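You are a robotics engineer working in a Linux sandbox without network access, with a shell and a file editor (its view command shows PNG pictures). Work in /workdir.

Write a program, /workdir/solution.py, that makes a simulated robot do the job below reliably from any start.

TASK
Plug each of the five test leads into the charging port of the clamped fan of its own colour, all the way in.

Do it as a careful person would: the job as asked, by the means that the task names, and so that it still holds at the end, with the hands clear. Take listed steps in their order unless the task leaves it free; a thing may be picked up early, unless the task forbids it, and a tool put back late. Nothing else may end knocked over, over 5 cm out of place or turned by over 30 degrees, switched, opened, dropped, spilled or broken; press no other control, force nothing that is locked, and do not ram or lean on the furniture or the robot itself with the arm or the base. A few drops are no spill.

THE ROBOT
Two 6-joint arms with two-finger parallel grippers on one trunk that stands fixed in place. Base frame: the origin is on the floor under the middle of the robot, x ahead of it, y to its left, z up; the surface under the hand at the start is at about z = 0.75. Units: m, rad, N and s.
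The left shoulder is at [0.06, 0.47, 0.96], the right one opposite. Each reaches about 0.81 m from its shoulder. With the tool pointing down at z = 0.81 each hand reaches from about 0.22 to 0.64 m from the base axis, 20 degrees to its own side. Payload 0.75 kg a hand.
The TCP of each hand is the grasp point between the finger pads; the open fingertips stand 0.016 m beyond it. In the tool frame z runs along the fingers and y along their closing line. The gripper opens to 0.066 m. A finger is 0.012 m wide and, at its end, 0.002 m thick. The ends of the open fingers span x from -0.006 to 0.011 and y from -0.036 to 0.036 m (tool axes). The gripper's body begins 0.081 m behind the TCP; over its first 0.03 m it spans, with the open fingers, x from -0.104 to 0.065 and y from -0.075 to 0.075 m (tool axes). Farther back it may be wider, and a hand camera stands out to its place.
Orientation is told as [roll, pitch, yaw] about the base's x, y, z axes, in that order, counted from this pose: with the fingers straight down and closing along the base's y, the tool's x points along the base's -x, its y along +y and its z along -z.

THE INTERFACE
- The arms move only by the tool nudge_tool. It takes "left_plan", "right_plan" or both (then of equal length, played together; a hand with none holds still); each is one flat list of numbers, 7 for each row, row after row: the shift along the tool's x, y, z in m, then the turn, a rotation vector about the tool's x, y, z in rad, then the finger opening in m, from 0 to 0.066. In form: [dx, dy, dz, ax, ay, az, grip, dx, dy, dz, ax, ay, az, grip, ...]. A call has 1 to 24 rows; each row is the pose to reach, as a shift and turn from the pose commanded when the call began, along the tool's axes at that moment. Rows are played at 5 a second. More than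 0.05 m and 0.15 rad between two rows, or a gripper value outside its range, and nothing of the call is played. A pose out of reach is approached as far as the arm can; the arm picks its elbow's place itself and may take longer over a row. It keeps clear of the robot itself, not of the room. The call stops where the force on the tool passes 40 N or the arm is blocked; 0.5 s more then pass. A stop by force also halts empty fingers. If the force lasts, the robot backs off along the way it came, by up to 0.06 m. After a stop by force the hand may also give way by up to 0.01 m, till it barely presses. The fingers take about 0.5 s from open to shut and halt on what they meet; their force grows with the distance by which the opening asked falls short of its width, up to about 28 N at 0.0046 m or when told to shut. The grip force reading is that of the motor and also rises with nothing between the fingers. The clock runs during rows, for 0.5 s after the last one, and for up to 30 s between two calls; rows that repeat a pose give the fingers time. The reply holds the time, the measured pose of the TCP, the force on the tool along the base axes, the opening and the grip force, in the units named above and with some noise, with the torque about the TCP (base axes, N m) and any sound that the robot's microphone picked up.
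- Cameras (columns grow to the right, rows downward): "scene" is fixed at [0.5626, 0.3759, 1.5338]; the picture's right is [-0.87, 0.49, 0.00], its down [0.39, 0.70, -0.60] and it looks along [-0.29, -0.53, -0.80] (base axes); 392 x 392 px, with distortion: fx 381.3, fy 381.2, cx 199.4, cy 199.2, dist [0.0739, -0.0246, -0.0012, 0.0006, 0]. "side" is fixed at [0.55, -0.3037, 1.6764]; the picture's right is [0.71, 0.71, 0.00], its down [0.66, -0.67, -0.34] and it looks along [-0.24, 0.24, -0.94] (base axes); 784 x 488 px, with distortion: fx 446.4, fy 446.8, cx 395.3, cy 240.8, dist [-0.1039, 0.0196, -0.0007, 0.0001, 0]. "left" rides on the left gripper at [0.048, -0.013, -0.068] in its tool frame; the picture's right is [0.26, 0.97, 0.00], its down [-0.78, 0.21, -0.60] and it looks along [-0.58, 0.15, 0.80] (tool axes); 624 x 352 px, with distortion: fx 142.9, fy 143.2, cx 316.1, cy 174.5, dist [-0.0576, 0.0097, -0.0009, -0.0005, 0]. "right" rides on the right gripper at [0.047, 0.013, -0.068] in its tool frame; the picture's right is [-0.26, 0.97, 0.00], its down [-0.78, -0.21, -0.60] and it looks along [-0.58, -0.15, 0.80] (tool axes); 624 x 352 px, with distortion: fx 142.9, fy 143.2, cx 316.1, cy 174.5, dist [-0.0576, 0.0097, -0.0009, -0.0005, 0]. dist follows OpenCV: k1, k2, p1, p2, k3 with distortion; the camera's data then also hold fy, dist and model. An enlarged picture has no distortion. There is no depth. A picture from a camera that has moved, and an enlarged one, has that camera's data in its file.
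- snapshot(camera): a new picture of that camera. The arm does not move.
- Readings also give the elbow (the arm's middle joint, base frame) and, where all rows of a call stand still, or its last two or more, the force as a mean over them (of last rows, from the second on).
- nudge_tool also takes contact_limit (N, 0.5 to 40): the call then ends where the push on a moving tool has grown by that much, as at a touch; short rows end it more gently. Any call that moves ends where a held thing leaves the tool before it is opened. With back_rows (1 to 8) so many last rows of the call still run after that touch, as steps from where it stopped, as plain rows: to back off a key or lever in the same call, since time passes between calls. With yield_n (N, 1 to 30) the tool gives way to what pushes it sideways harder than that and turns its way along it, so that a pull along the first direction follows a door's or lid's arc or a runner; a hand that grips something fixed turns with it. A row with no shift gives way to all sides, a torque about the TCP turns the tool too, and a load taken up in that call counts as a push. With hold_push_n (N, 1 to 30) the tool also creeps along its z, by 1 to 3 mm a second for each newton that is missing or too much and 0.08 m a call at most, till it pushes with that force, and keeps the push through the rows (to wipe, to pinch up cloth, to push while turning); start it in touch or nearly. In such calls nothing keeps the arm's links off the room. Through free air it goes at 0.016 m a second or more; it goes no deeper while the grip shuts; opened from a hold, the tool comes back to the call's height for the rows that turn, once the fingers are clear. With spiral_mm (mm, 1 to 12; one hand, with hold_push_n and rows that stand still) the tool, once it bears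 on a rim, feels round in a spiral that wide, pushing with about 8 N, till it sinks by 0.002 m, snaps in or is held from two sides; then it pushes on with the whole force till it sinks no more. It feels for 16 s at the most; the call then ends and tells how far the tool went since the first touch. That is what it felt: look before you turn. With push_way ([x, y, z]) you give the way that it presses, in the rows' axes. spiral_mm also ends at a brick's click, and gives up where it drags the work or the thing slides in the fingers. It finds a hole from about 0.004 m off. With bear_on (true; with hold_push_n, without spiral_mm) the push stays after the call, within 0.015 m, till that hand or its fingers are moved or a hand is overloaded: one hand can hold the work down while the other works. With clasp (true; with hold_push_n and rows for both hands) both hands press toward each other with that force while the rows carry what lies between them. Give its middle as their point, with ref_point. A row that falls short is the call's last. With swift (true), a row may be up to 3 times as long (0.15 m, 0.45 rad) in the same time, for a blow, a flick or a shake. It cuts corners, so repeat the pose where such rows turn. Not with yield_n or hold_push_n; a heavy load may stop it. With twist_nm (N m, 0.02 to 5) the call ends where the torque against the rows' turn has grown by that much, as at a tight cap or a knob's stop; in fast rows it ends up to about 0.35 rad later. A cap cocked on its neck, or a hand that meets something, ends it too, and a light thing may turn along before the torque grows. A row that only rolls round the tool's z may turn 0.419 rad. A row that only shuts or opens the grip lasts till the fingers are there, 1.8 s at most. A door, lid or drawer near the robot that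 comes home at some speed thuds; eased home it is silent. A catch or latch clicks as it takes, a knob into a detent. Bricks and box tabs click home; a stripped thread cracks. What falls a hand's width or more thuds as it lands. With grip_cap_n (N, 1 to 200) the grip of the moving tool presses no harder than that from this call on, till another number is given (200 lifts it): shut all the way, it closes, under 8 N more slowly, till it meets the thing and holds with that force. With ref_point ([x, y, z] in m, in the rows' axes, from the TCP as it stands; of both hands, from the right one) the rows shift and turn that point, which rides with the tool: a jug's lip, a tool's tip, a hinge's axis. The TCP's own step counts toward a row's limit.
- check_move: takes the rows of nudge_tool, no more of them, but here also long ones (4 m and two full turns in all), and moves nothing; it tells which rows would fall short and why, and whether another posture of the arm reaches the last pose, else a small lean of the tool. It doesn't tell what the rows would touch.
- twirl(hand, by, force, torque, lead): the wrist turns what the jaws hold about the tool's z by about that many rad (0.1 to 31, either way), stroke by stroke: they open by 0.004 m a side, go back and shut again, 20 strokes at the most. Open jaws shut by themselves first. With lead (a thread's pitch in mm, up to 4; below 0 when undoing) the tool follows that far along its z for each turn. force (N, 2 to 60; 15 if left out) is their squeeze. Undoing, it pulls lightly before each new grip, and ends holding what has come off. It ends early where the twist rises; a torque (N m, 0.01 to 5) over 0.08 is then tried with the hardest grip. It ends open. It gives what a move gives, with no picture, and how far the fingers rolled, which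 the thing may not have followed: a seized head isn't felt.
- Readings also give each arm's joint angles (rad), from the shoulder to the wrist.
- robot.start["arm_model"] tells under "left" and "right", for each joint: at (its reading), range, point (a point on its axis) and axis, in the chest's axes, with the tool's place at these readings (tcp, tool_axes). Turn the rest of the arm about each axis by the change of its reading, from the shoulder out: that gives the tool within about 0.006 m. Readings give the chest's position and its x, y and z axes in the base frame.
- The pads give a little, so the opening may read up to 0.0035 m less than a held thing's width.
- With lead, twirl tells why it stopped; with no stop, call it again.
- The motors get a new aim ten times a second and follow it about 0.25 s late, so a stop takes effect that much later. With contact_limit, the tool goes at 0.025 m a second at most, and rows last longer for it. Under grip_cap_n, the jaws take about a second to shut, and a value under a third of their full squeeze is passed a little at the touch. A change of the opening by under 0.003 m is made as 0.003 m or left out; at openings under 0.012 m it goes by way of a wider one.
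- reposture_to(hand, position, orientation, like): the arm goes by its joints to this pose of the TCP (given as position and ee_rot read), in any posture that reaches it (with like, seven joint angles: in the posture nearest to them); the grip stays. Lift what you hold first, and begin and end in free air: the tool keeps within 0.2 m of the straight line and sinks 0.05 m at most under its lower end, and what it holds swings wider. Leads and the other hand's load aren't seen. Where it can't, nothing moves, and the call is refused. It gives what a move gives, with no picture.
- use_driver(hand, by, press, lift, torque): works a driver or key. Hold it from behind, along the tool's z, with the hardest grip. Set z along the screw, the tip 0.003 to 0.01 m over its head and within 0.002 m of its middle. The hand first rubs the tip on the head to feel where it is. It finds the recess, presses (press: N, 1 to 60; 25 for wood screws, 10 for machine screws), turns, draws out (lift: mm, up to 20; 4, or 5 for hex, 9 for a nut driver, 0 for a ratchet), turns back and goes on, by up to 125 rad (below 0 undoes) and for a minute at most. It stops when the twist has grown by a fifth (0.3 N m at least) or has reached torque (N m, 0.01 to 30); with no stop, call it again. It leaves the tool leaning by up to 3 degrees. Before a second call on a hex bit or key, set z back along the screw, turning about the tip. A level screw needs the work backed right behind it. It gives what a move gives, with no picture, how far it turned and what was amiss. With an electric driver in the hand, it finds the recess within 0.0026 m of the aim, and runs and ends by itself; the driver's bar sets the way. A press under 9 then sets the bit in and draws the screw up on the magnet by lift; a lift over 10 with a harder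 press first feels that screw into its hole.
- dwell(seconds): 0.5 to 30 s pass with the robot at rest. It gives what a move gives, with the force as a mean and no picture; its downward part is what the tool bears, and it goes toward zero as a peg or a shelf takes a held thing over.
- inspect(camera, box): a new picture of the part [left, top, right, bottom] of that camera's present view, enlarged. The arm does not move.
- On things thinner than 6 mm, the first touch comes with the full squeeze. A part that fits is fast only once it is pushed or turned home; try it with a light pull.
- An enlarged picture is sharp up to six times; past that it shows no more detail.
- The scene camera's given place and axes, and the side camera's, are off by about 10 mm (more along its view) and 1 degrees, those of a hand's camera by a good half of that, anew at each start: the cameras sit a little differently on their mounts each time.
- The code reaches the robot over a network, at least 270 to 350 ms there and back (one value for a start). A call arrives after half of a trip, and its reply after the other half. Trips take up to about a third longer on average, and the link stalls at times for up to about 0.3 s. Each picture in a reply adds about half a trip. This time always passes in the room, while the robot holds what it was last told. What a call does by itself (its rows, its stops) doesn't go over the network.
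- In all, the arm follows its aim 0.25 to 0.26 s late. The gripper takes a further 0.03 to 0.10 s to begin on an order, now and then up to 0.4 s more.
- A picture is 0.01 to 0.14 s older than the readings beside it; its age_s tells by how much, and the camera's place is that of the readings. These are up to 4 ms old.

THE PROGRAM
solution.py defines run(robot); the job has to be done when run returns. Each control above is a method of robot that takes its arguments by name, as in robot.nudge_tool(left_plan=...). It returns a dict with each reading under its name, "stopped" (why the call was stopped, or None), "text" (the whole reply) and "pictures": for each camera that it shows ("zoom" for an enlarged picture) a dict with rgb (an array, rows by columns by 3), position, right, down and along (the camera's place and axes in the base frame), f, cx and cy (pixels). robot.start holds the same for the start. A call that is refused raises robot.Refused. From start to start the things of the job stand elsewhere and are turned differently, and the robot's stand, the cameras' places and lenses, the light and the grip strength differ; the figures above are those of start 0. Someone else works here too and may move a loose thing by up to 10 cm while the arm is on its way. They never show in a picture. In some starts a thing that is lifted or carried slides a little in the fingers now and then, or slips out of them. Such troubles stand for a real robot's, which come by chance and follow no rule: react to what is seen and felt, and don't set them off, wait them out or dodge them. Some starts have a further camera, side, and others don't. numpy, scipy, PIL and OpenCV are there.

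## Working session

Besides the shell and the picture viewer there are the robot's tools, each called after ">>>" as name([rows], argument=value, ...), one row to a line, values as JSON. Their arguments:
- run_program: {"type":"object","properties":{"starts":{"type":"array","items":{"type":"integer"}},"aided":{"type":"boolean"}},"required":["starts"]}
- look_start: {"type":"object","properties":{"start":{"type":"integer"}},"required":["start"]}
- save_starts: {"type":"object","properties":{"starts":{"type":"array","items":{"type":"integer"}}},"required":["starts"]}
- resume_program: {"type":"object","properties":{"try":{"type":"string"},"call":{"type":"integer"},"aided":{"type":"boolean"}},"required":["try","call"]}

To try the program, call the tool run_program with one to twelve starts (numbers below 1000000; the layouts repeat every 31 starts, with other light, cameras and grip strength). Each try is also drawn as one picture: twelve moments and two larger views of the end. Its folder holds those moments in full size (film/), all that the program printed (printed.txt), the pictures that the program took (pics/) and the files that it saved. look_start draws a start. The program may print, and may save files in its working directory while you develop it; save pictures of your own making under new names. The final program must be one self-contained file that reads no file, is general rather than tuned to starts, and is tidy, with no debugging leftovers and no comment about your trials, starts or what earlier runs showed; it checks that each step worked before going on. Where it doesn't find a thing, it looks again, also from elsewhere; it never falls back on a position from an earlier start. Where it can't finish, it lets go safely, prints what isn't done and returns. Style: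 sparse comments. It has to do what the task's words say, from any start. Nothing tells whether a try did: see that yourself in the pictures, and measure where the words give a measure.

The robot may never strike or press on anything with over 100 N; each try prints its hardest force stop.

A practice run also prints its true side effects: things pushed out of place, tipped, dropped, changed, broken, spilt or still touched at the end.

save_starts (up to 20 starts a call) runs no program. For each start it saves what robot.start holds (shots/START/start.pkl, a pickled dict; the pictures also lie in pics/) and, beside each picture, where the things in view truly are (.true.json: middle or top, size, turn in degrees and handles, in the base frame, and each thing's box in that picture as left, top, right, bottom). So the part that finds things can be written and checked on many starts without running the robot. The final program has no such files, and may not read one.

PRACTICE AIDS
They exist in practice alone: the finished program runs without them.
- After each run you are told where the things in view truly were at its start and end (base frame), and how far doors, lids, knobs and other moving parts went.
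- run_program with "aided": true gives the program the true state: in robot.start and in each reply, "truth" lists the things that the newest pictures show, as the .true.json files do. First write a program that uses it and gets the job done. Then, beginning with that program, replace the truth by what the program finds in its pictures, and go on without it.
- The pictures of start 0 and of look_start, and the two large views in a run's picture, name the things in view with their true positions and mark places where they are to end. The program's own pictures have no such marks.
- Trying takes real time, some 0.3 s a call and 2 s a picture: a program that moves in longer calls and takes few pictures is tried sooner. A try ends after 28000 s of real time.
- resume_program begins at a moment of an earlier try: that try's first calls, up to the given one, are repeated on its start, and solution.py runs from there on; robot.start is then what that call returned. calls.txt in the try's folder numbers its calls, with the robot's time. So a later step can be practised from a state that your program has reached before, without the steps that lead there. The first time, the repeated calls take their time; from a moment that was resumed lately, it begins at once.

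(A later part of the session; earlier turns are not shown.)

```bash
cd /workdir && cat src/g_hand.py
```

```text
# ---------------------------------------------------------------- handling

class Trouble(Exception):
    pass


def port_pose(index, depth=0.0):
    return pose(position=(depth, (index - 2) * PORT_PITCH, 0))


def grip_for(pitch, back=0.0):
    """The tool's pose in a plug's frame: the fingers beside its body, their tips level with its underside."""
    tips = PLUG_MIDDLE + [-0.001 - back, 0, 0.005 * abs(np.sin(pitch)) - BODY[2] / 2]
    return pose(attitude(pitch), tips) @ pose(position=-FINGERTIP)


def backed(tool, distance):
    return tool @ pose(position=-distance * Z)


def gap_to(points, boxes):
    """The gap between these points and boxes, each given as its middle and half size."""
    return min(((np.abs(points - middle) - half).max(1).min() for middle, half in boxes), default=np.inf)


def room(tool, boxes):
    """The gap that the half-open fingers leave to these boxes."""
    edges = np.vstack([finger(RELEASE, sign, length)[6:] for length in np.arange(0, 0.08, 0.004) for sign in (-1, 1)])
    return gap_to(apply(tool, np.vstack([edges * [1, share, 1] for share in (1, 0.7, 0.4, 0.1)])), boxes)


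def palm_clear(tool, filled):
    points = apply(tool, PALM)
    return points[:, 2].min() > 0.008 - PORT_HEIGHT and gap_to(points, solids(filled)) > 0.002


def solids(filled):
    """Boxes around the fixture and the plugs that are in."""
    boxes = [(port_pose(index, HANDLE[0] / 2)[:3, 3], HANDLE / 2) for index in range(5)]
    boxes += [(port_pose(index, -0.017)[:3, 3], (0.017, 0.007, 0.005)) for index in filled]
    return boxes + [((GROMMET[0] + 0.1, 0, -0.03), (0.105, 0.235, 0.07))]


class Hand:
    """What one arm can do at the fixture. Poses passed in and out are in the fixture's frame."""

    def __init__(self, robot, side):
        self.arm = Arm(robot, side)
        self.survey = None
        self.held, self.colour = None, None

    def world(self, T):
        return self.survey.frame @ T

    def local(self, T):
        return inverse(self.survey.frame) @ T

    def stretch(self, T):
        """How near the arm is to the end of its reach, or its camera to the robot's pedestal."""
        x, _, z = apply(self.world(T), CAMERA_CORNER)
        return max(self.arm.chain.stretch(self.world(T)), REACH - 5 * max(x - PEDESTAL[0], z - PEDESTAL[1]))

    def within_reach(self, T, limit=REACH):
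        while self.arm.chain.stretch(T) > limit:
            toward = (self.arm.chain.points[1] - T[:3, 3]) * [1, 1, 0]
            T = moved(T, 0.002 * toward / norm(toward))
        return T

    def above(self, T):
        return self.within_reach(backed(T, max(0, CLEAR_HEIGHT - T[2, 3]) / max(0.6, -T[2, 2])))

    def travel(self, T):
        """Moves the empty hand, over the fans and cords if it has far to go."""
        arm, target = self.arm, self.within_reach(self.world(T))
        near = norm((target - arm.tool)[:2, 3]) < 0.03
        if not ((near or arm.go(self.above(arm.tool), self.above(target))) and arm.go(target, pace=0.02, rest=1)):
            raise Trouble("the hand was stopped on its way")

    def park(self, shift=(0, 0, 0)):
        arm = self.arm
        clear = self.above(arm.tool)
        higher = self.within_reach(moved(clear, np.array([-0.01, 0, max(0, 0.93 - clear[2, 3])])), 0.955)
        arm.go(clear, higher, pose(attitude(-0.1), np.array([0.31, 0.39 * arm.sign, 1.0]) + shift))

    def best_grip(self, plugs, filled, steepest):
        """The easiest grip that suits a plug at all these places, as (cost, grip); (inf, None) if none does."""
        best = (np.inf, None)
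        cords = [(port_pose(index, -0.05)[:3, 3], (0.025, 0.004, 0.004)) for index in filled]
        for pitch, back in itertools.product(np.arange(-0.05, steepest - 0.01, -0.1), (0, 0.003, 0.006)):
            grip = grip_for(pitch, back)
            stretch = max(self.stretch(plug @ grip) for plug in plugs)
            cost = 0.25 * abs(pitch - PITCH) + 10 * back + max(stretch, 0.9) + 4 * max(stretch - 0.945, 0)
            if stretch < REACH - 0.003 and cost < best[0] and palm_clear(plugs[0] @ grip, filled):
                gap = min(room(plug @ grip, solids(filled)) for plug in plugs)
                cost += 30 * max(0.007 - gap, 0) + 10 * max(0.004 - room(plugs[0] @ grip, cords), 0)
                if gap > 0.002 and cost < best[0] and self.arm.chain.wrist_allows(self.world(plugs[0] @ grip)):
                    best = (cost, grip)
        return best

    # Calibration

    def find_fingers(self):
        """Finds where the camera truly sits. Looks again if the fit is poor or the picture was aimed far off."""
        arm, nominal, fits = self.arm, self.arm.mount, []
        for shift in ((0, 0, 0), (0.08, -0.08 * arm.sign, -0.04), (0.04, -0.2 * arm.sign, 0)):
            self.park(shift)
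            views, aimed = [], arm.mount
            for opening in (0.025, 0.06):
                arm.set_grip(opening)
                views.append(arm.look(apply(arm.tool, FINGERTIP - 0.01 * Z), 3.5))
            fits.append(fit_mount(views, nominal))
            arm.mount, share = max(fits, key=lambda found: found[1])
            if share > 0.75 and norm((inverse(aimed) @ arm.mount)[:2, 3]) < 0.01:
                break
        log('fingers', [round(f[1], 2) for f in fits], mm(difference(np.eye(4), inverse(nominal) @ arm.mount)))

    def find_fixture(self):
        """Finds the fans and calibrates the arm on their ports. Returns their colours from right to left."""
        arm, mount = self.arm, self.arm.mount
        stations = ((0.33, 0.06, 1.02, -0.3), (0.42, 0.08, 1.02, -0.4), (0.3, 0.0, 1.05, -0.2), (0.34, 0.2, 1.05, -0.3),
                    (0.28, 0.06, 1.0, -0.45), (0.38, 0.04, 1.04, -0.35))
        for attempt, (x, y, z, pitch) in enumerate(stations):
            arm.offsets, arm.mount, arm.grip = np.zeros(6), mount, OPEN
            arm.go(self.within_reach(pose(attitude(pitch), (x, y * arm.sign, z)), 0.955), rest=1)
            view = arm.look()
            fans = find_fans(view, arm.camera(view), mount, 0.35 - 0.04 * attempt)
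            if fans:
                self.survey = Survey(arm, view, fans[1])
                with contextlib.suppress(Trouble):
                    if self.sight_ports():
                        return fans[0]
                self.park()
            log('FIXTURE MISSED', fans)
        raise Trouble("the fans were not found")

    def sight_ports(self):
        """Sights the ports from several postures. True if the sightings agree."""
        arm, survey = self.arm, self.survey
        near = [index for index in range(5)[::-arm.sign] if self.stretch(port_pose(index) @ grip_for(PITCH)) < 0.95]
        outer, middle, inner = (near[0], near[len(near) // 2], near[-1]) if near else (2 + 2 * arm.sign,) * 3
        inward = -arm.sign * Y
        for index, offset, pitch, steps in ((middle, [-0.07, 0, 0.05], -0.4, [0]),
                                            (middle, [-0.04, 0, 0.06] - 0.02 * inward, -0.45, [-1, 1, -2, 2]),
                                            (outer, [-0.085, 0, -0.01] + 0.01 * inward, -0.35, [0]),
                                            (outer, [-0.03, 0, 0.02], -0.35, [0]),
                                            (inner, [-0.085, 0, -0.01], -0.35, [0]),
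                                            (inner, [-0.03, 0, 0.02], -0.35, [0])):
            self.travel(port_pose(index) @ pose(attitude(pitch), offset))
            for step in steps:
                if index + step in range(5):
                    self.sight_port(index + step)
            if len(steps) > 1 and len(survey.sightings) == 5:
                return False
        return survey.agreeing() >= max(5, len(survey.sightings) - 7)

    def sight_port(self, index):
        arm, survey = self.arm, self.survey
        here = arm.lens.at(arm.joints, arm.width)
        if not survey.hidden(here, index):
            zoom = 6 if survey.doubt(here, index) < 0.004 else 3.5
            survey.sight(arm.look(survey.port(index)[:3, 3], zoom), index)

    def preview(self, index, grip):
        """Sights a port from the posture in which the plug will go in."""
        self.arm.grip = OPEN
        self.travel(port_pose(index, -0.008) @ grip)
        self.sight_port(index)
        log('sight', np.allclose(self.survey.sightings[-1][0].joints, self.arm.joints, atol=.003), self.survey.residuals(self.survey.x)[-2:].round(1))

    # Looking for plugs

    def scan(self, y, filled):
        arm = self.arm
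        arm.grip = OPEN
        self.travel(self.local(self.within_reach(self.world(pose(attitude(-0.25), (-0.055, y, 0.09))), 0.955)))
        view = arm.look(apply(arm.camera(), (0, -0.62, 1)), 1.8)
        return TableMap(view, self.local(arm.camera(view)), arm.mount, filled)

    def look_at(self, plug, grip, distance=0.03):
        arm = self.arm
        arm.grip = 0.05
        self.travel(backed(plug @ grip, distance))
        view = arm.look(apply(self.world(plug), PLUG_MIDDLE), 6)
        return view, self.local(arm.camera(view))

    def measure_lying(self, plug, grip, colour, least):
        """A close look at a loose plug: its exact pose, or None if less than this share of it is seen."""
        for distance in (0.03, 0.055):
            view, camera = self.look_at(plug, grip, distance)
            found, share = plug_on_table(view, camera, self.arm.mount, plug, colour)
            log('lying', round(share, 2), mm(apply(found, PLUG_MIDDLE) - [0, 0, LYING]), Rotation.from_matrix(found[:3, :3]).as_euler('xyz').round(2))
            if share > least:
                return found
        return None

    def measure_seated(self, index, grip, colour):
        """A close look at the plug in a port: its pose and how far it is from home, or None."""
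        home = self.local(self.survey.port(index)) @ pose(position=TIP[0] * X)
        for distance in (0.03, 0.05):
            view, camera = self.look_at(home, grip, distance)
            found, share = plug_in_port(view, camera, self.arm.mount, home, colour)
            log('seated', colour, round(share, 2), round(body_colours(view, inverse(camera) @ found)[colour], 2), mm(difference(home, found)))
            if share > 0.5:
                error = difference(home, found)
                return found, max(-error[0], 0.012 * abs(error[4]), 0.03 * abs(error[5]))
        return None

    def measure_held(self):
        arm = self.arm
        if arm.width < 0.0095:
            raise Trouble("the plug slipped out")
        view = arm.look(apply(arm.tool @ self.held, PLUG_MIDDLE + 0.002 * X), 6)
        held, share = plug_in_hand(view, arm.mount, self.held, self.colour)
        log('held', round(share, 2), mm(difference(np.eye(4), inverse(self.held) @ held)), arm.width)
        if share > 0.35:
            self.held = held
            shares = body_colours(view, inverse(arm.mount) @ held)
            other = max(("white", *TINTED), key=shares.get)
            if shares[other] > 0.5 and shares[self.colour] < 0.1 and (other, self.colour) != ("white", "black"):
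                self.colour = other
                raise Trouble(f"the {other} plug was taken for it")

    # Moving plugs

    def advance(self, target, point, way, gaps, tolerance):
        """Leads the tool along a line, by way of these distances from the target. True if its point arrives on line.

        The tolerance widens if the last step has to be repeated, as it does when something holds the point aside."""
        arm = self.arm
        for gap, give in zip(gaps + gaps[-1:] * 5, [1] * len(gaps) + [1.4, 1.7, 2, 2, 2]):
            if not arm.steer(moved(target, -gap * way)) or arm.short:
                raise Trouble("the hand was stopped")
            error = apply(arm.tool, point) - apply(target, point)
            log('  0.0', mm(error + MOUTH * way * (abs(way[2]) < .1)), mm(arm.sag).round(), level=2)
            along = error @ way
            aside = (error - along * way) / [give, give, np.sqrt(give)]
            if gap == gaps[-1] and norm(aside) < tolerance and along > -gap - 0.0015 * give:
                return True
        return False

    def grasp(self, plug, grip, colour):
        """Shuts the fingers on a plug; higher up if a cord lies beside it."""
        arm, target = self.arm, self.world(plug @ grip)
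        gaps = np.array([0.014, 0.011, 0.007, 0.0035, 0.001]) + 0.004 * abs(plug[2, 1])
        arm.grip = 0.02
        arm.go(backed(target, 0.017), pace=0.008)
        self.advance(target, FINGERTIP, target[:3, 2], list(gaps), 0.0012)
        for again in (True, False):
            arm.set_grip(0.0)
            gap = (apply(arm.tool, FINGERTIP) - apply(target, FINGERTIP)) @ self.world(plug)[:3, :3]
            log('pick', mm(gap), arm.width)
            if 0.0102 < arm.width < 0.0126:
                self.held, self.colour = inverse(grip) @ pose(position=-gap * [1, 0, 1]), colour
                return
            if arm.width < 0.0102 or not again:
                break
            arm.set_grip(0.02)
            arm.go(moved(target, 0.014 * Z), pace=0.005)
            self.advance(target, FINGERTIP, -Z, [0.011, 0.007, 0.0035], 0.0012)
        self.let_go()
        raise Trouble("the fingers did not close on the plug")

    def pick(self, plug, grip, colour):
        self.grasp(plug, grip, colour)
        self.carry(moved(plug, np.array([min(-0.003, -0.015 - plug[0, 3]), 0, 0.02])))
        self.measure_held()

    def plug(self):
        return self.local(self.arm.tool @ self.held)

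    def carry(self, *plugs):
        stops = [self.within_reach(self.world(plug @ inverse(self.held)), REACH + 0.005) for plug in plugs]
        if not self.arm.go(*stops, pace=0.012, rest=1):
            raise Trouble("the hand was stopped while carrying")

    def bring(self, goal, filled):
        """Carries the held plug to the goal, around the plugs that are already in."""
        (x, y, z), end = self.plug()[:3, 3], goal[1, 3]
        ports = [port_pose(index)[1, 3] for index in filled]
        passed = [port for port in ports if min(y, end) - 0.04 < port < max(y, end) + 0.04]
        if passed:
            last = end if goal[2, 3] < -0.01 else np.clip(end, min(passed) - 0.04, max(passed) + 0.04)
            stops = [(-0.05, y, z), (-0.05, y, 0.02), (-0.05, last, 0.02)]
        else:
            stops = [(min(x, -0.03), y, max(z, goal[2, 3]))]
        self.carry(*[pose(position=stop) for stop in stops], goal)

    def let_go(self):
        arm = self.arm
        arm.relax()
        arm.set_grip(RELEASE)
        self.held = None
        arm.go(self.within_reach(backed(arm.tool, 0.032)), pace=0.008, rest=1)

    def lay_down(self, spot, filled):
        self.bring(moved(spot, 0.03 * Z), filled)
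        self.carry(moved(spot, 0.012 * Z))
        self.advance(self.world(spot @ inverse(self.held)), FINGERTIP, -Z, [0.008, 0.004, 0.0015], 0.005)
        self.let_go()

    # Plugging in

    def from_port(self, index):
        """The shift and turn of the held plug's end from a port's mouth."""
        return difference(np.eye(4), inverse(self.survey.port(index)) @ self.arm.tool @ self.held)

    def line_up(self, index):
        """Makes sure that the held plug can go in; at the end of the arm's reach it may enter a little nose up."""
        for limit in np.linspace(REACH - 0.008, REACH + 0.002, 11):
            tool = port_pose(index, TIP[0]) @ inverse(self.held)
            if self.arm.chain.stretch(self.world(tool)) < limit:
                break
            self.held = self.held @ pose(turn(0.02 * Y))
        if room(tool, solids(())) < 0.001 or self.stretch(tool) > REACH + 0.003 or tool[2, 2] > -0.7:
            raise Trouble("the plug sits badly in the fingers")

    def lead_in(self, index, offset):
        """Brings the held plug's end to a port's mouth. True if it arrives on line."""
        port = self.survey.port(index)
        target = port @ pose(position=offset + MOUTH * X) @ inverse(self.held)
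        return self.advance(target, self.held[:3, 3], port[:3, 0], [0.014, 0.01, 0.007, 0.004, 0.002, 0.0], 0.0009)

    def press(self, index, offset):
        """Pushes harder step by step, for as long as the plug keeps on line. True if it snaps home.

        Once the plug is inside, the port guides it and the arm follows. An early snap gets one more step."""
        arm, port, push, progress = self.arm, self.survey.port(index), 0.0, 0.0
        arm.sounds = ""
        error = self.from_port(index)[:3] - offset
        while push < 32:
            snapped = "snap" in arm.sounds
            if progress < 0.001:
                push += 2.5
                arm.add_push(self.held[:3, 3], port[:3, 0], 2.5)
            line, slack = offset + arm.drift(push), 0.001 * (error[0] > ENTERED)
            step = np.r_[error[0] + 0.0006, np.clip(error[1:], -slack, slack) * [1, 0]]
            free = arm.steer(port @ pose(position=line + step) @ inverse(self.held))
            before, error = error, self.from_port(index)[:3] - line
            progress = error[0] - before[0]
            log(' %4.1f' % push, mm(error + offset), mm(arm.sag + arm.load).round(), arm.sounds, level=2)
            jammed = push > 9 and error[0] < min(ENTERED, 0.00018 * push - 0.0006)
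            astray = norm(error[1:] / [1.4, 1]) > 0.0016 + 1.2 * slack or error[0] > TIP[0] + 0.0035
            home = snapped or "snap" in arm.sounds and error[0] > TIP[0] + 0.001
            if home or jammed or astray or not free or arm.width < 0.0095:
                break
        arm.relax()
        return "snap" in arm.sounds

    def withdraw(self, index):
        """Draws the held plug straight out of a port."""
        port = self.survey.port(index)
        self.advance(port @ pose(position=-0.014 * X) @ inverse(self.held), self.held[:3, 3], -port[:3, 0],
                     [0.012, 0.008, 0.004, 0.0], 0.003)

    def straighten(self, index, middle):
        """Levels a plug that is home, by bringing its middle (a point of the tool) onto the port's axis."""
        arm, port = self.arm, self.survey.port(index)
        aside = apply(inverse(port) @ arm.tool, middle) * [0, 1, 1]
        if norm(aside) > 0.0012:
            arm.steer(moved(arm.tool, -port[:3, :3] @ aside))
        log('straighten', mm(aside), mm(apply(inverse(port) @ arm.tool, middle)))

    def insert(self, index):
        """Plugs the held plug in and lets go. True if it was heard to snap home, False if it only seems home."""
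        inside, middle = False, apply(self.held, PLUG_MIDDLE)
        for y, z in AIMS:
            error = self.from_port(index)
            inside = not inside and error[0] > ENTERED and norm(error[1:3]) < 0.002 and norm(error[3:]) < 0.1
            if inside:
                snapped = self.press(index, error[:3] * [0, 0.5, 0.5])
            else:
                if error[0] > -0.008:
                    self.withdraw(index)
                self.measure_held()
                middle, offset = apply(self.held, PLUG_MIDDLE), np.array([0, y, z]) / 1000
                self.line_up(index)
                log('eased', round(norm(apply(self.held, PLUG_MIDDLE) - middle) / 0.0185, 2), round(self.stretch(port_pose(index, TIP[0]) @ inverse(self.held)), 3))
                snapped = self.lead_in(index, offset) and self.press(index, offset)
            log('push', snapped, mm(self.from_port(index)[:3]), self.arm.sounds, 'sighted')
            if snapped or inside and self.from_port(index)[0] > TIP[0] - 0.001:
                self.straighten(index, middle)
                self.let_go()
                return snapped
        self.withdraw(index)
        raise Trouble("the plug did not go in")
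```

```bash
cd /workdir && cat src/h_job.py; cat dev/e9.py
```

```text
# ---------------------------------------------------------------- the job

def side_of(plug):
    return apply(plug, PLUG_MIDDLE)[1]


def excess(value, scale):
    return (max(value, 0.0) / scale) ** 2


class Job:
    def __init__(self, robot):
        self.troubles = (Trouble, robot.Refused, ValueError, cv2.error)
        self.hands = [Hand(robot, side) for side in ("left", "right")]
        self.active = None
        self.ports, self.anchors, self.lying = {}, {}, {}
        self.latched, self.seated = set(), set()
        self.misses = {colour: [] for colour in COLOURS}
        self.failures = dict.fromkeys(COLOURS, 0)

    def use(self, hand):
        if self.active not in (None, hand):
            self.active.park()
        self.active = hand
        return hand

    def prepare(self):
        for hand in self.hands:
            hand.park()
        tables = []
        for hand in self.hands:
            self.use(hand).find_fingers()
            self.ports = {colour: index for index, colour in enumerate(hand.find_fixture())}
            log(hand.arm.side, ' '.join(self.ports), hand.survey.agreeing(), len(hand.survey.sightings) - 5, mm(hand.survey.x[:6]), mm(hand.survey.x[12:16]))
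            tables.append(hand.scan(0.1 * hand.arm.sign, ()))
        cords = sum(table.cords() for table in tables)
        self.anchors = {colour: grommet(index) for colour, index in zip(COLOURS, linear_sum_assignment(-cords)[1])}
        log('anchors', linear_sum_assignment(-cords)[1], cords.max(1).round(2))
        self.note(tables)

    def waiting(self):
        return [colour for colour in self.ports if colour not in self.seated]

    def filled(self):
        return [self.ports[colour] for colour in self.seated]

    def home(self, colour):
        return port_pose(self.ports[colour], TIP[0])

    # Finding plugs

    def sightings(self, tables):
        """The likeliest place of each plug that is still to be found, as (score, pose)."""
        best = {}
        for table in tables:
            for score, colour, plug in table.plugs(self.waiting()):
                score -= 0.3 * sum(norm((plug - miss)[:2, 3]) < 0.015 for miss in self.misses[colour])
                tethered = norm(apply(plug, PLUG_MIDDLE) - self.anchors[colour]) < CORD + 0.02
                if tethered and colour not in self.lying and score > best.get(colour, (0.45,))[0]:
                    best[colour] = (score, plug)
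        return best

    def note(self, tables):
        for colour, (score, plug) in self.sightings(tables).items():
            log('  seen', colour, round(score, 2), mm(apply(plug, PLUG_MIDDLE)[:2]), round(heading(plug), 2), level=2)
            if score > 0.65:
                self.lying[colour] = plug

    def search(self, colour, y):
        """Looks for a plug from several places, and last of all in its port."""
        self.lying.pop(colour, None)
        anchor, tables, score = self.anchors[colour][1], [], 0.0
        for y in (y, anchor - 0.04 * np.sign(y - anchor), anchor - 0.12, anchor + 0.1):
            station = pose(attitude(PITCH), (0, y, 0))
            hand = min(self.hands, key=lambda hand: max(hand.stretch(station), 0.95) + 1e-3 * (hand is not self.active))
            tables.append(self.use(hand).scan(y, self.filled()))
            score, plug = self.sightings(tables).get(colour, (0.0, None))
            if score > 0.8:
                break
        if score:
            log('  seen', colour, round(score, 2), mm(apply(plug, PLUG_MIDDLE)[:2]), round(heading(plug), 2), level=2)
            self.lying[colour] = plug
            return
        self.misses[colour] = []
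        if not self.confirm(colour):
            raise Trouble("the plug was not found")

    # Planning

    def overhang(self, colour, y):
        """How much this lead, once plugged in, hinders picking up a plug that lies at y."""
        port, anchor = side_of(self.home(colour)), self.anchors[colour][1]
        toward = np.sign(port - anchor)
        under = min(0.06 + (port - y) * toward, max((y - anchor) * toward - 0.015, 0.06 - abs(y - port)))
        return min(excess(under, 0.015), 6.0)

    def spot_cost(self, colour, y, places, done):
        """How bad it is to lay a plug at y, with the loose plugs at `places` and the leads in `done` plugged in."""
        anchor = self.anchors[colour][1]
        cost = sum(self.overhang(other, y) for other in done) + 2 * ((y - anchor) * (places[colour] - anchor) < 0)
        cost += excess(abs(y - anchor) - 0.09, 0.03) + excess(abs(y) - 0.23, 0.01)
        cost += sum(excess(0.035 - abs(y - place), 0.01) for other, place in places.items() if other != colour)
        return cost + sum(excess(0.022 - abs(y - anchor[1]), 0.025 if other in done else 0.01)
                          for other, anchor in self.anchors.items())

    def rehearse(self, order):
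        """The cost of plugging in this order, and its steps; a plug that a lead would cover is moved aside first."""
        places = {colour: side_of(self.lying[colour]) for colour in order}
        cost, steps, done = 0.0, [], list(self.seated)
        for colour in order:
            port = side_of(self.home(colour))
            beyond = port + np.sign(port - self.anchors[colour][1]) * np.array([0.043, 0.052, 0.063])
            for other in order[order.index(colour) + 1:]:
                effort, y = min((1 + self.overhang(colour, y) + self.spot_cost(other, y, places, done), y)
                                for y in beyond)
                hindrance = self.overhang(colour, places[other])
                cost += min(effort, hindrance)
                if effort + self.failures[other] < hindrance:
                    places[other] = y
                    steps.append((other, y))
            start = places.pop(colour)
            cost += 0.1 * sum(min(start, port) < side_of(self.home(other)) < max(start, port) for other in done)
            swept = sorted((start, port, self.anchors[colour][1]))
            cost += sum(swept[0] < place < swept[2] for place in places.values())
            steps.append((colour, None))
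            done.append(colour)
        return cost, steps

    def choose(self, plugs, steepest, hands=None):
        """The hand and grip that suit a plug at all these places, or None."""
        options = [(*hand.best_grip(plugs, self.filled(), steepest), hand) for hand in hands or self.hands]
        _, grip, hand = min(options, key=lambda option: option[0] + 0.01 * (option[2] is not self.active))
        return None if grip is None else (hand, grip)

    def free_spots(self, colour, near):
        """Places to lay a plug, best first."""
        places = {other: side_of(plug) for other, plug in self.lying.items() if other in self.waiting()}
        places[colour] = self.anchors[colour][1]
        costs = [(self.spot_cost(colour, y, places, self.seated) + 10 * abs(y - near), y) for y in span(0.24, 0.008)]
        return [lying_at(SPOT_X, y) for _, y in sorted(costs)[:30]]

    # Doing

    def take(self, colour, goal, steepest):
        """Looks closely at a plug and picks it up for the goal. None if it lay elsewhere and the plan needs redoing."""
        guess = self.lying[colour]
        hand, grip = self.choose([guess, goal], steepest)
        log('TAKE', colour, hand.arm.side, 'pitch', round(np.arcsin(grip[0, 2]), 2), 'to', mm(goal[:3, 3]))
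        if goal[2, 3] > LYING:
            self.use(hand).preview(self.ports[colour], grip)
        plug = self.use(hand).measure_lying(guess, grip, colour, max(0.25, 0.45 - 0.1 * self.failures[colour]))
        if plug is None:
            self.misses[colour].append(guess)
            self.search(colour, side_of(guess))
            return None
        poses = [levelled(plug, share) for share in (1, 0.6, 0.3)[self.failures[colour] // 2 % 3:]]
        plug = self.lying[colour] = next((T for T in poses if self.choose([T, goal], steepest)), poses[-1])
        choice = self.choose([plug, goal], steepest, [hand])
        change = choice and difference(guess @ grip, plug @ choice[1])
        if choice is None or norm(change[:3]) > 0.016 or norm(change[3:]) > 0.4:
            return None
        del self.lying[colour]
        self.misses[colour] = []
        hand.pick(plug, choice[1], colour)
        return hand

    def fetch(self, colour, goal, steepest):
        """Like take; but a plug that neither hand can bring to the goal is first laid where one can."""
        plug = self.lying[colour]
        if self.choose([plug, goal], steepest):
            return self.take(colour, goal, steepest)
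        for spot in self.free_spots(colour, side_of(plug)):
            if self.choose([spot, goal], steepest) and self.choose([plug, spot], -0.75):
                return self.move(colour, spot)
        self.misses[colour].append(self.lying.pop(colour))
        raise Trouble("the plug is out of reach")

    def move(self, colour, spot):
        hand = self.fetch(colour, spot, -0.75)
        if hand:
            hand.lay_down(spot, self.filled())
            self.search(colour, side_of(spot))

    def plug_in(self, colour):
        hand = self.fetch(colour, self.home(colour), -0.65)
        if hand:
            hand.bring(port_pose(self.ports[colour], -0.018), self.filled())
            self.insert(hand, colour)
            if not self.confirm(colour):
                raise Trouble("the plug did not stay in")

    def insert(self, hand, colour):
        self.latched.discard(colour)
        if hand.insert(self.ports[colour]):
            self.latched.add(colour)

    def confirm(self, colour):
        """Looks whether a plug is straight and all the way in; pushes it anew if not, or if it never snapped."""
        self.seated.discard(colour)
        index, home = self.ports[colour], [self.home(colour)]
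        for regrips in range(4):
            others = [hand for hand in self.hands if hand is not self.active]
            choice = regrips > 0 and self.choose(home, -0.65, others) or self.choose(home, -0.65)
            if choice is None:
                raise Trouble("the port is out of reach")
            hand, grip = choice
            found = self.use(hand).measure_seated(index, grip, colour)
            if found is None:
                break
            plug, shortfall = found
            if shortfall < 0.002 and colour in self.latched or shortfall < 0.001 and regrips > 1:
                self.latched.add(colour)
                self.seated.add(colour)
                return True
            if regrips < 3:
                hand.grasp(plug, grip, colour)
                self.insert(hand, colour)
        self.latched.discard(colour)
        return False

    def set_down(self):
        """Frees the hand after a trouble: a plug that is still held is laid on the table."""
        hand = self.active
        if hand is None or hand.held is None:
            return
        with contextlib.suppress(*self.troubles):
            if hand.arm.width > 0.0095:
                spots = [spot for spot in self.free_spots(hand.colour, side_of(hand.plug()))
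                         if hand.stretch(spot @ inverse(hand.held)) < REACH]
                if spots:
                    hand.lay_down(spots[0], self.filled())
        if hand.held is not None:
            hand.let_go()

    def attempt(self, colour, action, *arguments):
        try:
            action(colour, *arguments)
        except self.troubles as trouble:
            print(f"{colour} lead: {trouble}")
            log('TROUBLE', colour, trouble)
            self.failures[colour] += 1
            self.set_down()

    def step(self):
        """Does the next thing. False if there is nothing left to try."""
        hopeful = [colour for colour in self.waiting() if self.failures[colour] < 9]
        lost = [colour for colour in hopeful if colour not in self.lying]
        known = [colour for colour in hopeful if colour in self.lying]
        if lost and (not known or self.failures[lost[0]] < 5):
            self.attempt(lost[0], self.search, self.anchors[lost[0]][1] - 0.03)
        elif known:
            steps = min(map(self.rehearse, itertools.permutations(known)), key=lambda plan: plan[0])[1]
            log('plan', ' '.join(c + ('' if y is None else '>%d' % (y * 1000)) for c, y in steps))
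            colour, y = steps[0]
            if y is None:
                self.attempt(colour, self.plug_in)
            else:
                self.attempt(colour, self.move, lying_at(SPOT_X, y))
        return bool(hopeful)

    def work(self):
        self.prepare()
        for _ in range(90):
            if not self.step():
                before = len(self.seated)
                for colour in sorted(self.seated, key=self.ports.get, reverse=self.active.arm.sign > 0):
                    self.attempt(colour, self.confirm)
                if len(self.seated) == before:
                    return


def run(robot):
    job = Job(robot)
    try:
        job.work()
    except job.troubles as trouble:
        print("Stopped:", trouble)
    finally:
        job.set_down()
        if job.active:
            job.active.park()
    missing = [colour for colour in COLOURS if colour not in job.seated]
    print("Not plugged in: " + ", ".join(missing) if missing else "All five leads are plugged in.")
# experiment: only the yellow plug, taken with too shallow a pitch so that it has to enter nose up
def main(R):
    job = Job(R); job.prepare()
    n = int(abs(R.start['left_position'][0]) * 1e4) % 3
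    short = (0.12, 0.18, 0.24)[n]
    log('SHORT', short)
    best = Hand.best_grip
    def shallow(self, plugs, filled, steepest):
        cost, grip = best(self, plugs, filled, steepest)
        if grip is not None and len(plugs) == 2 and np.arcsin(grip[0, 2]) > 0.6: grip = grip_for(-0.65 + short)
        return cost, grip
    Hand.best_grip = shallow
    preview = Hand.preview
    Hand.preview = lambda self, index, grip: preview(self, index, grip_for(-0.65))
    carry = Hand.carry
    def carry_eased(self, *plugs):
        if plugs[-1][2, 3] > -0.01: plugs = [plug @ pose(turn(-short * Y)) for plug in plugs]
        carry(self, *plugs)
    Hand.carry = carry_eased
    for _ in range(3):
        if 'yellow' not in job.seated and 'yellow' in job.lying and not job.failures['yellow']: job.attempt('yellow', job.plug_in)
    job.set_down(); job.active.park(); print(short, job.seated)
```

```bash
cd /workdir && cat src/a_geom.py src/b_arm.py
```

```text
"""Plugs five coloured test leads into the charging ports of the clamped fans of the same colour.

Each arm first calibrates itself on its own fingers and on the row of ports. The plugs are then taken one by one,
measured in the fingers, pushed until they snap, and checked by eye; at the end all five are checked once more."""
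import contextlib
import copy
import itertools
import re

import cv2
import numpy as np
from scipy.optimize import linear_sum_assignment
from scipy.spatial.transform import Rotation

X, Y, Z = np.eye(3)
FINGERS_DOWN = np.diag([-1.0, 1.0, -1.0])

# The robot. Stiffness (N m per rad) and play (rad) are given for each joint that moves.
JOINTS = [0, 1, 3, 4, 5, 6]
STIFFNESS = np.array([75, 230, 170, 50, 120, 10.0])
PLAY = np.array([0.0043, 0.011, 0.006, 0.001, 0.0005, 0.003])
WRIST_DRIFT = 0.00126
OPEN, RELEASE = 0.066, 0.028
REACH = 0.975
FINGERTIP = np.array([0.0025, 0, 0.016])
CAMERA_CORNER, PEDESTAL = (0.065, 0, -0.081), (0.182, 0.838)
PALM = [(x, y, -0.081) for x in np.linspace(-0.104, 0.065, 12) for y in np.linspace(-0.075, 0.075, 11)]
TABLE, CLEAR_HEIGHT = 0.75, 0.88
PITCH = -0.35
# Where to aim at a port, push after push, in mm to the left of and above its middle.
AIMS = [(0, 0)] * 3 + [(0.7, 0), (-0.7, 0), (0, 0.8), (0, -0.8), (0, 0), (1.3, 0), (-1.3, 0), (0, 1.5), (0, -1.5)]

# Sizes of the equipment.
PORT_HALF, PORT_RIM = np.array([0.0048, 0.00185]), 0.00073
PORT_HEIGHT, PORT_PITCH = 0.0665, 0.08
MOUTH, ENTERED = 0.0003, 0.003
HANDLE = np.array([0.1, 0.042, 0.032])
TIP, TIP_CHAMFER = np.array([0.0065, 0.0083, 0.0026]), np.array([0.00186, 0.00084, 0.00084])
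BODY, BODY_ROUND = np.array([0.024, 0.0125, 0.0085]), 0.002
RELIEF = 0.007
PLUG_MIDDLE = -(TIP[0] + BODY[0] / 2) * X
LYING = BODY[2] / 2 - PORT_HEIGHT
GROMMET, CORD = np.array([0.05, 0.02, -0.0585]), 0.225
SPOT_X = -0.056

# The redness and blueness of the mat and the fingers; each colour's lowest and highest redness, blueness, brightness.
MAT, FINGER_TINT = (-0.23, -0.125), np.array([-0.05, 0, -0.02])
COLOURS = {"pink": [(0.1, -0.17, -0.7), (1.5, 0.17, 3)],
           "yellow": [(-0.07, -4, -0.6), (0.7, -0.28, 3)],
           "blue": [(-1.5, 0.11, -0.45), (-0.07, 1.5, 3)],
           "white": [(-0.1, -0.1, 0.2), (0.1, 0.1, 3)],
           "black": [(-0.11, -0.06, -1.8), (0.1, 0.16, 0.0)]}
TINTED = ("pink", "yellow", "blue")


# ---------------------------------------------------------------- geometry

def turn(vector):
    return cv2.Rodrigues(np.asarray(vector, float))[0]


def pose(rotation=np.eye(3), position=(0, 0, 0)):
    T = np.eye(4)
    T[:3, :3], T[:3, 3] = rotation, position
    return T


def twist(v):
    return pose(turn(v[3:6]), v[:3])


def inverse(T):
    return pose(T[:3, :3].T, -T[:3, :3].T @ T[:3, 3])


def apply(T, points):
    return np.asarray(points, float) @ T[:3, :3].T + T[:3, 3]


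def difference(A, B):
    """Shift and turn, in base axes, from pose A to pose B."""
    return np.r_[B[:3, 3] - A[:3, 3], Rotation.from_matrix(B[:3, :3] @ A[:3, :3].T).as_rotvec()]


def moved(T, step):
    return pose(turn(step[3:6]) @ T[:3, :3] if len(step) > 3 else T[:3, :3], T[:3, 3] + step[:3])


def heading(T):
    return np.arctan2(T[1, 0], T[0, 0])


def norm(v):
    return float(np.linalg.norm(v))


def attitude(pitch, yaw=0.0):
    return turn(yaw * Z) @ turn(pitch * Y) @ FINGERS_DOWN


def grid(*axes):
    return np.array(list(itertools.product(*axes)))


def span(reach, step):
    return np.arange(-round(reach / step), round(reach / step) + 1) * step


def fit(residuals, x, mean, sigma, rounds=5, soft=2.0):
    """Robust Gauss-Newton fit with a Gaussian prior. Returns the estimate and its covariance."""
    x, sigma = np.array(x, float), np.asarray(sigma, float)
    for _ in range(rounds):
        r = residuals(x)
        J = np.array([residuals(x + 1e-3 * step) - r for step in np.diag(sigma)]).T * 1e3
        weights = 1 / (1 + (r / soft) ** 2)
        information = J.T @ (weights[:, None] * J) + np.eye(len(x))
        x -= sigma * np.linalg.solve(information, J.T @ (weights * r) + (x - mean) / sigma)
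    return x, np.linalg.inv(information) * np.outer(sigma, sigma)


class View:
    """A picture, its lens, and the camera's pose as the motors read it."""

    def __init__(self, picture):
        self.rgb = np.asarray(picture["rgb"], np.float32)
        self.f = np.array([picture["f"], picture.get("fy", picture["f"])], float)
        self.c = np.array([picture["cx"], picture["cy"]], float)
        self.dist = picture.get("dist")
        axes = np.array([picture["right"], picture["down"], picture["along"]], float).T
        self.read = pose(Rotation.from_matrix(axes).as_matrix(), picture["position"])
        self.size = np.array(self.rgb.shape[1::-1])

    def project(self, points):
        """Pixels of points given in the camera's frame."""
        xy = points[..., :2] / np.maximum(points[..., 2:], 1e-4)
        if self.dist is not None:
            k1, k2, p1, p2 = self.dist[:4]
            x, y = xy[..., 0], xy[..., 1]
            r2 = np.minimum(x * x + y * y, 9.0)
            k = 1 + k1 * r2 + k2 * r2 * r2
            xy = np.stack([x * k + 2 * p1 * x * y + p2 * (r2 + 2 * x * x),
                           y * k + p1 * (r2 + 2 * y * y) + 2 * p2 * x * y], -1)
        return xy * self.f + self.c

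    def at(self, joints, width):
        """This lens with the arm in another posture."""
        view = copy.copy(self)
        view.joints, view.width = joints, width
        return view

    def holds(self, uv, margin=0):
        return np.all((uv >= margin) & (uv <= self.size - 1 - margin), -1)

    def sample(self, uv, image=None):
        uv = np.asarray(uv, np.float32)
        return cv2.remap(self.rgb if image is None else image, uv[..., 0], uv[..., 1], cv2.INTER_LINEAR,
                         borderMode=cv2.BORDER_REPLICATE)


def hull(uv):
    return cv2.convexHull(uv.astype(np.float32), returnPoints=False).ravel()


def depth_in(polygon, uv):
    """How far each pixel lies inside a convex polygon; negative outside."""
    edges = np.roll(polygon, -1, 0) - polygon
    normals = np.stack([-edges[:, 1], edges[:, 0]], 1) / (np.linalg.norm(edges, axis=1)[:, None] + 1e-9)
    normals *= np.sign(((polygon.mean(0) - polygon) * normals).sum(1))[:, None]
    return (uv @ normals.T - (polygon * normals).sum(1)).min(-1)


def outline(view, corners, spacing):
    """Points along the silhouette of a convex solid: mixing weights of its corners, and outward normals."""
    uv = view.project(corners)
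    ring = hull(uv)
    ends = np.roll(ring, -1)
    lengths = np.linalg.norm(uv[ends] - uv[ring], axis=1)
    stations = np.r_[0, np.cumsum(lengths)]
    along = np.arange(spacing / 2, stations[-1], spacing)
    edge = np.searchsorted(stations, along) - 1
    share = (along - stations[edge]) / lengths[edge]
    a, b = ring[edge], ends[edge]
    share = share / corners[b, 2] / (share / corners[b, 2] + (1 - share) / corners[a, 2])
    weights = np.zeros((len(along), len(corners)))
    weights[np.arange(len(along)), a] = 1 - share
    weights[np.arange(len(along)), b] = share
    tangents = (uv[b] - uv[a]) / lengths[edge, None]
    normals = np.stack([tangents[:, 1], -tangents[:, 0]], 1)
    normals *= np.sign(((uv[a] - uv[ring].mean(0)) * normals).sum(1))[:, None]
    return weights, normals


def profiles(view, image, uv, normals, reach, width=2):
    """Image values along each normal at half-pixel steps, averaged a little along the edge."""
    offsets = np.arange(-reach, reach + 0.01, 0.5)
    line = uv[:, None] + offsets[:, None] * normals[:, None]
    tangents = normals[:, None, ::-1] * [1, -1]
    return offsets, np.mean([view.sample(line + t * tangents, image) for t in range(-width, width + 1)], 0)


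def peaks(offsets, strength):
    """Sub-sample place and height of the highest value in each row."""
    rows = np.arange(len(strength))
    best = np.clip(strength.argmax(1), 1, len(offsets) - 2)
    left, mid, right = (strength[rows, best + k] for k in (-1, 0, 1))
    shift = np.clip(0.5 * (left - right) / np.minimum(left - 2 * mid + right, -1e-9), -1, 1)
    return offsets[best] + shift * (offsets[1] - offsets[0]), mid


# ---------------------------------------------------------------- arms

class Chain:
    """Kinematics of one arm."""

    def __init__(self, start, side):
        model = start["arm_model"][side]
        chest = np.array(start["chest position"], float)
        self.rest, self.ranges = np.array(model["at"])[JOINTS], np.array(model["range"])[JOINTS]
        self.points = np.array(model["point"])[JOINTS] + chest
        self.axes = np.array([axis / norm(axis) for axis in np.array(model["axis"])[JOINTS]])
        self.home = pose(Rotation.from_matrix(np.transpose(model["tool_axes"])).as_matrix(), model["tcp"] + chest)

    def stretch(self, tool):
        """The wrist's distance from the shoulder at this pose, as a share of the arm's full length."""
        shoulder, elbow, wrist = self.points[[1, 2, 4]]
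        length = norm(elbow - shoulder) + norm(wrist - elbow)
        return norm(apply(tool @ inverse(self.home), wrist) - shoulder) / length

    def wrist_allows(self, tool):
        """Whether this pose leaves the wrist bent its usual way and its joints well within their ranges."""
        joints = self.solve(tool, self.rest)
        inside = (joints > self.ranges[:, 0] + 0.3) & (joints < self.ranges[:, 1] - 0.3)
        return joints[4] > 0.1 and inside[3:].all()

    def links(self, joints):
        frames = [np.eye(4)]
        for axis, point, angle in zip(self.axes, self.points, joints - self.rest):
            R = turn(axis * angle)
            frames.append(frames[-1] @ pose(R, point - R @ point))
        return frames

    def tool(self, joints):
        return self.links(joints)[-1] @ self.home

    def jacobian(self, joints, point=(0, 0, 0)):
        """Motion of a point of the tool, and the tool's turn, for each joint."""
        frames = self.links(joints)
        axes = np.array([T[:3, :3] @ axis for T, axis in zip(frames, self.axes)])
        pivots = np.array([apply(T, p) for T, p in zip(frames, self.points)])
        return np.vstack([np.cross(axes, apply(frames[-1] @ self.home, point) - pivots).T, axes.T])

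    def solve(self, target, joints):
        joints = np.array(joints, float)
        for _ in range(40):
            error = difference(self.tool(joints), target)
            if np.abs(error).max() < 1e-6:
                break
            J = self.jacobian(joints)
            step = np.linalg.solve(J.T @ J + 1e-7 * np.eye(6), J.T @ error)
            joints += step * min(1, 0.3 / np.abs(step).max())
        return joints


class Arm:
    """An arm and its camera. `read` and `aim` are as the motors have them; all other poses are calibrated."""

    def __init__(self, robot, side):
        self.robot, self.side = robot, side
        self.sign = 1 if side == "left" else -1
        self.chain = Chain(robot.start, side)
        self.offsets = np.zeros(6)
        self.take(robot.start)
        self.aim, self.grip = self.read, OPEN
        self.followed, self.sag, self.load = self.joints, np.zeros(6), np.zeros(6)
        self.sounds, self.short = "", None
        self.lens = View(robot.start["pictures"][side])
        self.mount = inverse(self.read) @ self.lens.read
        self.mounts_read = [self.mount]
        self.cast = colour_cast(self.lens.at(self.joints, self.width), self.mount)

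    def take(self, reply):
        side = self.side
        self.read = pose(Rotation.from_euler("xyz", reply[side + "_ee_rot"]).as_matrix() @ FINGERS_DOWN,
                         reply[side + "_position"])
        self.joints = self.chain.solve(self.read, np.array(reply[side + "_joint angles"])[JOINTS])
        self.width = reply[side + "_width"]

    @property
    def tool(self):
        return self.chain.tool(self.joints + self.offsets)

    def camera(self, view=None):
        return self.chain.tool((self.joints if view is None else view.joints) + self.offsets) @ self.mount

    def joints_for(self, target):
        return self.chain.solve(target, self.joints + self.offsets) - self.offsets

    def rows(self, aims):
        steps = [difference(np.eye(4), inverse(self.aim) @ T) for T in aims]
        return {self.side + "_plan": [float(x) for step in steps for x in (*step, self.grip)]}

    def play(self, aims, trust=1.0):
        """Commands the poses in turn, passing over any that are out of reach. False if the arm was stopped.

        Also tracks where play alone would leave the joints, and by how much they sag from there."""
        while aims:
            lead = self.path(aims[:1], 0.04)[:-1]
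            part = (lead + aims)[:24]
            reply = self.robot.nudge_tool(**self.rows(part))
            self.take(reply)
            self.sounds += "".join(line for line in reply["text"].splitlines() if line.startswith("heard"))
            self.short = short = re.search(r"out of reach.*?row (\d+)", reply["text"])
            if short or reply["stopped"]:
                self.aim, self.followed, self.load = self.read, self.joints, np.zeros(6)
            else:
                for self.aim in part[-5:]:
                    commanded = self.chain.solve(self.aim, self.joints)
                    self.followed = np.clip(self.followed, commanded - PLAY, commanded + PLAY)
                self.sag += trust * (self.followed - self.joints - self.load - self.sag)
            if reply["stopped"]:
                return False
            aims = aims[max(1, (int(short[1]) if short else 24) - len(lead)):]
        return True

    def path(self, aims, pace):
        poses, last = [], self.aim
        for aim in aims:
            step = difference(last, aim)
            count = int(max(norm(step[:3]) / pace, norm(step[3:]) / min(0.12, 8 * pace))) + 1
            poses += [moved(last, step * k / count) for k in range(1, count + 1)]
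            last = aim
        return poses

    def go(self, *targets, pace=0.035, rest=0):
        poses = self.path([self.chain.tool(self.joints_for(T)) for T in targets], pace)
        return self.play(poses + poses[-1:] * rest)

    def steer(self, target):
        """One short, exact step."""
        goal = self.joints_for(target)
        aim = self.chain.tool(goal + self.sag + self.load + PLAY * np.clip((goal - self.joints) / 0.001, -1, 1))
        poses = self.path([aim], 0.004)
        return self.play(poses + poses[-1:], 0.5)

    def add_push(self, point, way, newtons):
        """Makes the next steps push with a point of the tool, without bending the soft joints aside.

        Once the first joint is near its limit, further force goes straight away from the shoulder."""
        if abs(self.sag[0] + self.load[0]) > 0.098:
            way = (apply(self.tool, point) - self.chain.points[1]) * [1, 1, 0]
        torques = self.chain.jacobian(self.joints + self.offsets, point)[:3].T @ way / norm(way) * newtons
        self.load += torques / STIFFNESS

    def drift(self, newtons):
        """How far the reading moves aside under such a push; this grows with the error of the wrist's bend."""
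        return WRIST_DRIFT * self.sign * self.offsets[4] * newtons * Y

    def relax(self):
        self.load = np.zeros(6)
        self.play(self.path([self.chain.tool(self.joints + self.sag)], 0.008), 0.0)

        self.grip = opening
        if not self.play([self.aim] * 2, 0.0):
            self.play([self.aim] * 2, 0.0)

    def look(self, at=None, zoom=6.0):
        """A picture; enlarged around the point `at` if one is given."""
        if at is None:
            reply = self.robot.snapshot(camera=self.side)
        else:
            half = self.lens.size / zoom / 2
            middle = np.clip(self.lens.project(apply(inverse(self.camera()), at)), half, self.lens.size - half)
            corner = np.round(middle - half)
            box = np.r_[corner, np.minimum(corner + np.round(2 * half), self.lens.size)]
            reply = self.robot.inspect(camera=self.side, box=[int(edge) for edge in box])
        view = View(next(iter(reply["pictures"].values())))
        view.rgb = balanced(view.rgb, self.cast)
        self.mounts_read.append(inverse(self.read) @ view.read)
        mount = np.median(self.mounts_read, 0)
        mount[:3, :3] = Rotation.from_matrix(mount[:3, :3]).as_matrix()
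        view.joints = self.chain.solve(view.read @ inverse(mount), self.joints)
        view.width = self.width
        return view


# ---------------------------------------------------------------- fingers

def finger(width, sign, length=0.03):
    """Corners of the end of a finger, in the tool's frame."""
    tip = np.array([[0.005, 0, 0], [-0.005, 0, 0], [0.005, 0.0016, 0], [-0.005, 0.0016, 0]])
    taper = np.array([[0.194, 0.096, -1], [-0.351, 0.096, -1], [0.194, 0.45, -1], [-0.351, 0.45, -1]])
    return (np.vstack([tip, tip + length * taper]) + FINGERTIP + [0, width / 2, 0]) * [1, sign, 1]


def finger_edges(view, mount, spacing):
    """Points of the fingertips' silhouettes in the tool's frame, and their normals in the picture."""
    points, normals = [], []
    for sign in (-1, 1):
        corners = finger(view.width, sign)
        weights, outward = outline(view, apply(inverse(mount), corners), spacing)
        near_tip = (weights @ corners)[:, 2] > FINGERTIP[2] - 0.022
        points.append((weights @ corners)[near_tip])
        normals.append(outward[near_tip])
    return np.vstack(points), np.vstack(normals)


def fit_mount(views, nominal):
    """The camera's true place on the hand, from the fingers' outlines, and the share of them that fits."""
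    images = [np.sqrt(view.rgb[..., 1]) for view in views]
    shifts = grid(span(0.018, 0.001), span(0.018, 0.001), span(0.03, 0.003))
    scores = np.zeros(len(shifts))
    for view, image in zip(views, images):
        points, normals = finger_edges(view, nominal, 10)
        uv = view.project(apply(inverse(nominal), points) - shifts[:, None])
        blurred = cv2.GaussianBlur(image, (0, 0), 2.5)
        step = view.sample(uv + 5 * normals, blurred) - view.sample(uv - 5 * normals, blurred)
        scores += (np.maximum(np.clip(step, 0, 1.5), np.clip(-step, 0, 1.0)) * view.holds(uv, 5)).sum(1)
    x = np.r_[shifts[scores.argmax()], 0, 0, 0]
    for reach in (10, 5, 3):
        edges = []
        for view, image in zip(views, images):
            points, normals = finger_edges(view, nominal @ twist(x), 4)
            uv = view.project(apply(inverse(nominal @ twist(x)), points))
            offsets, values = profiles(view, cv2.GaussianBlur(image, (0, 0), 0.8), uv, normals, reach)
            slope = np.gradient(values, axis=1)
            found = uv + peaks(offsets, np.maximum(slope, -0.6 * slope))[0][:, None] * normals
            seen = view.holds(uv, reach)
            edges.append((view, points[seen], normals[seen], found[seen]))

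        def residuals(x):
            T = inverse(nominal @ twist(x))
            return np.concatenate([((v.project(apply(T, p)) - uv) * n).sum(1) for v, p, n, uv in edges])

        x, _ = fit(residuals, x, 0, [0.004, 0.004, 0.008, 0.007, 0.007, 0.007], soft=reach / 4)
    return nominal @ twist(x), np.mean(np.abs(residuals(x)) < 1)
```

```bash
cd /workdir && ls runs | tail -20; cat brief.sh odd.sh; grep -n "REACH" src/*.py
```

```text
056_start508
056_start509
056_start510
056_start511
057_start501
057_start539
057_start540
057_start548
057_start553
057_start563
057_start579
057_start594
058_start501
058_start540
058_start548
058_start553
058_start563
058_start579
058_start594
058_start625
#!/bin/bash
# usage: brief.sh RUNPREFIX  -> compact digest of each start
for d in /workdir/runs/$1_start*; do echo "== $(basename $d)"; python3 - $d <<'P'
import sys,re
out=[]
for l in open(sys.argv[1]+'/full.txt'):
    n,t=l.rstrip().split('] ',1); n=n[1:]; w=t.split()
    nums=lambda s:[float(x) for x in re.findall(r'-?\d+\.?\d*',s)]
    if w[0] in('TAKE',): out.append(f"\n{n}:{w[1]} {w[2][0]}{w[4]} {'in' if abs(nums(t)[-1])<1 else 'mv'}")
    elif w[0]=='lying': out.append(f"L{w[1]}")
    elif w[0]=='pick': v=nums(t); out.append(f"P({v[0]:.0f},{v[1]:.0f},{v[2]:.0f} w{v[3]*1000:.1f})")
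    elif w[0]=='held': v=nums(t); out.append(f"H{w[1]}"+(f"[dx{v[1]:.0f} dz{v[3]:.0f} p{v[5]:.0f}]" if max(abs(v[1]),abs(v[3]))>2.5 or abs(v[5])>120 else ''))
    elif w[0]=='push': v=nums(t); out.append(('OK' if w[1]=='True' else 'FAIL')+f"({v[0]},{v[1]},{v[2]})"+('' if 'snap' in t or w[1]!='True' else 'nosnap')+('' if 'sighted' in t else 'u'))
    elif w[0]=='seated': v=nums(t); out.append(f"S{w[1][:2]}{w[2]}/{v[2]}")
    elif w[0]=='sight' and (w[1]!='True' or max(map(abs,nums(t)))>2.5): out.append(t.replace(' ',''))
    elif w[0]=='!' and 'snap' not in t: out.append(f"\n  {n} "+re.sub(r'stops so far: \d+, the hardest at \d+ N','',t).strip()[:110]+'\n')
    elif w[0] in('TROUBLE','FIXTURE','ERR'): out.append(f"\n  {n} "+t[:100])
    elif w[0] in('left','right'): out.append(f"{w[0]} {w[6]}/{w[7]}")
    elif w[0]=='fingers': out.append('F'+t[8:t.index(']')+1].replace('np.float64',''))
print(' '.join(out))
P
done
#!/bin/bash
# only the noteworthy bits of each start
./brief.sh $1 | grep -oE "^== .*|TROUBLE.*|FIXTURE.*|! .*|FAIL\([^)]*\)|[LH]0\.[0-6][0-9]*(\[[^]]*\])?|H[01]\.[0-9]*\[[^]]*\]|S[a-z][a-z]0\.[0-6][0-9]*/[^ ]*|sight[^ ]*|nosnap|w(1[3-9]|[0-9])\.[0-9]|F\[\(0\.[0-8][^]]*\]" | cut -c1-120 | tr '\n' ' ' | sed 's/== /\n/g'; echo
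src/a_geom.py:24:REACH = 0.975
src/g_hand.py:63:        return max(self.arm.chain.stretch(self.world(T)), REACH - 5 * max(x - PEDESTAL[0], z - PEDESTAL[1]))
src/g_hand.py:65:    def within_reach(self, T, limit=REACH):
src/g_hand.py:95:            if stretch < REACH - 0.003 and cost < best[0] and palm_clear(plugs[0] @ grip, filled):
src/g_hand.py:274:        stops = [self.within_reach(self.world(plug @ inverse(self.held)), REACH + 0.005) for plug in plugs]
src/g_hand.py:311:        for limit in np.linspace(REACH - 0.008, REACH + 0.002, 11):
src/g_hand.py:316:        if room(tool, solids(())) < 0.001 or self.stretch(tool) > REACH + 0.003 or tool[2, 2] > -0.7:
src/h_job.py:231:                         if hand.stretch(spot @ inverse(hand.held)) < REACH]
```

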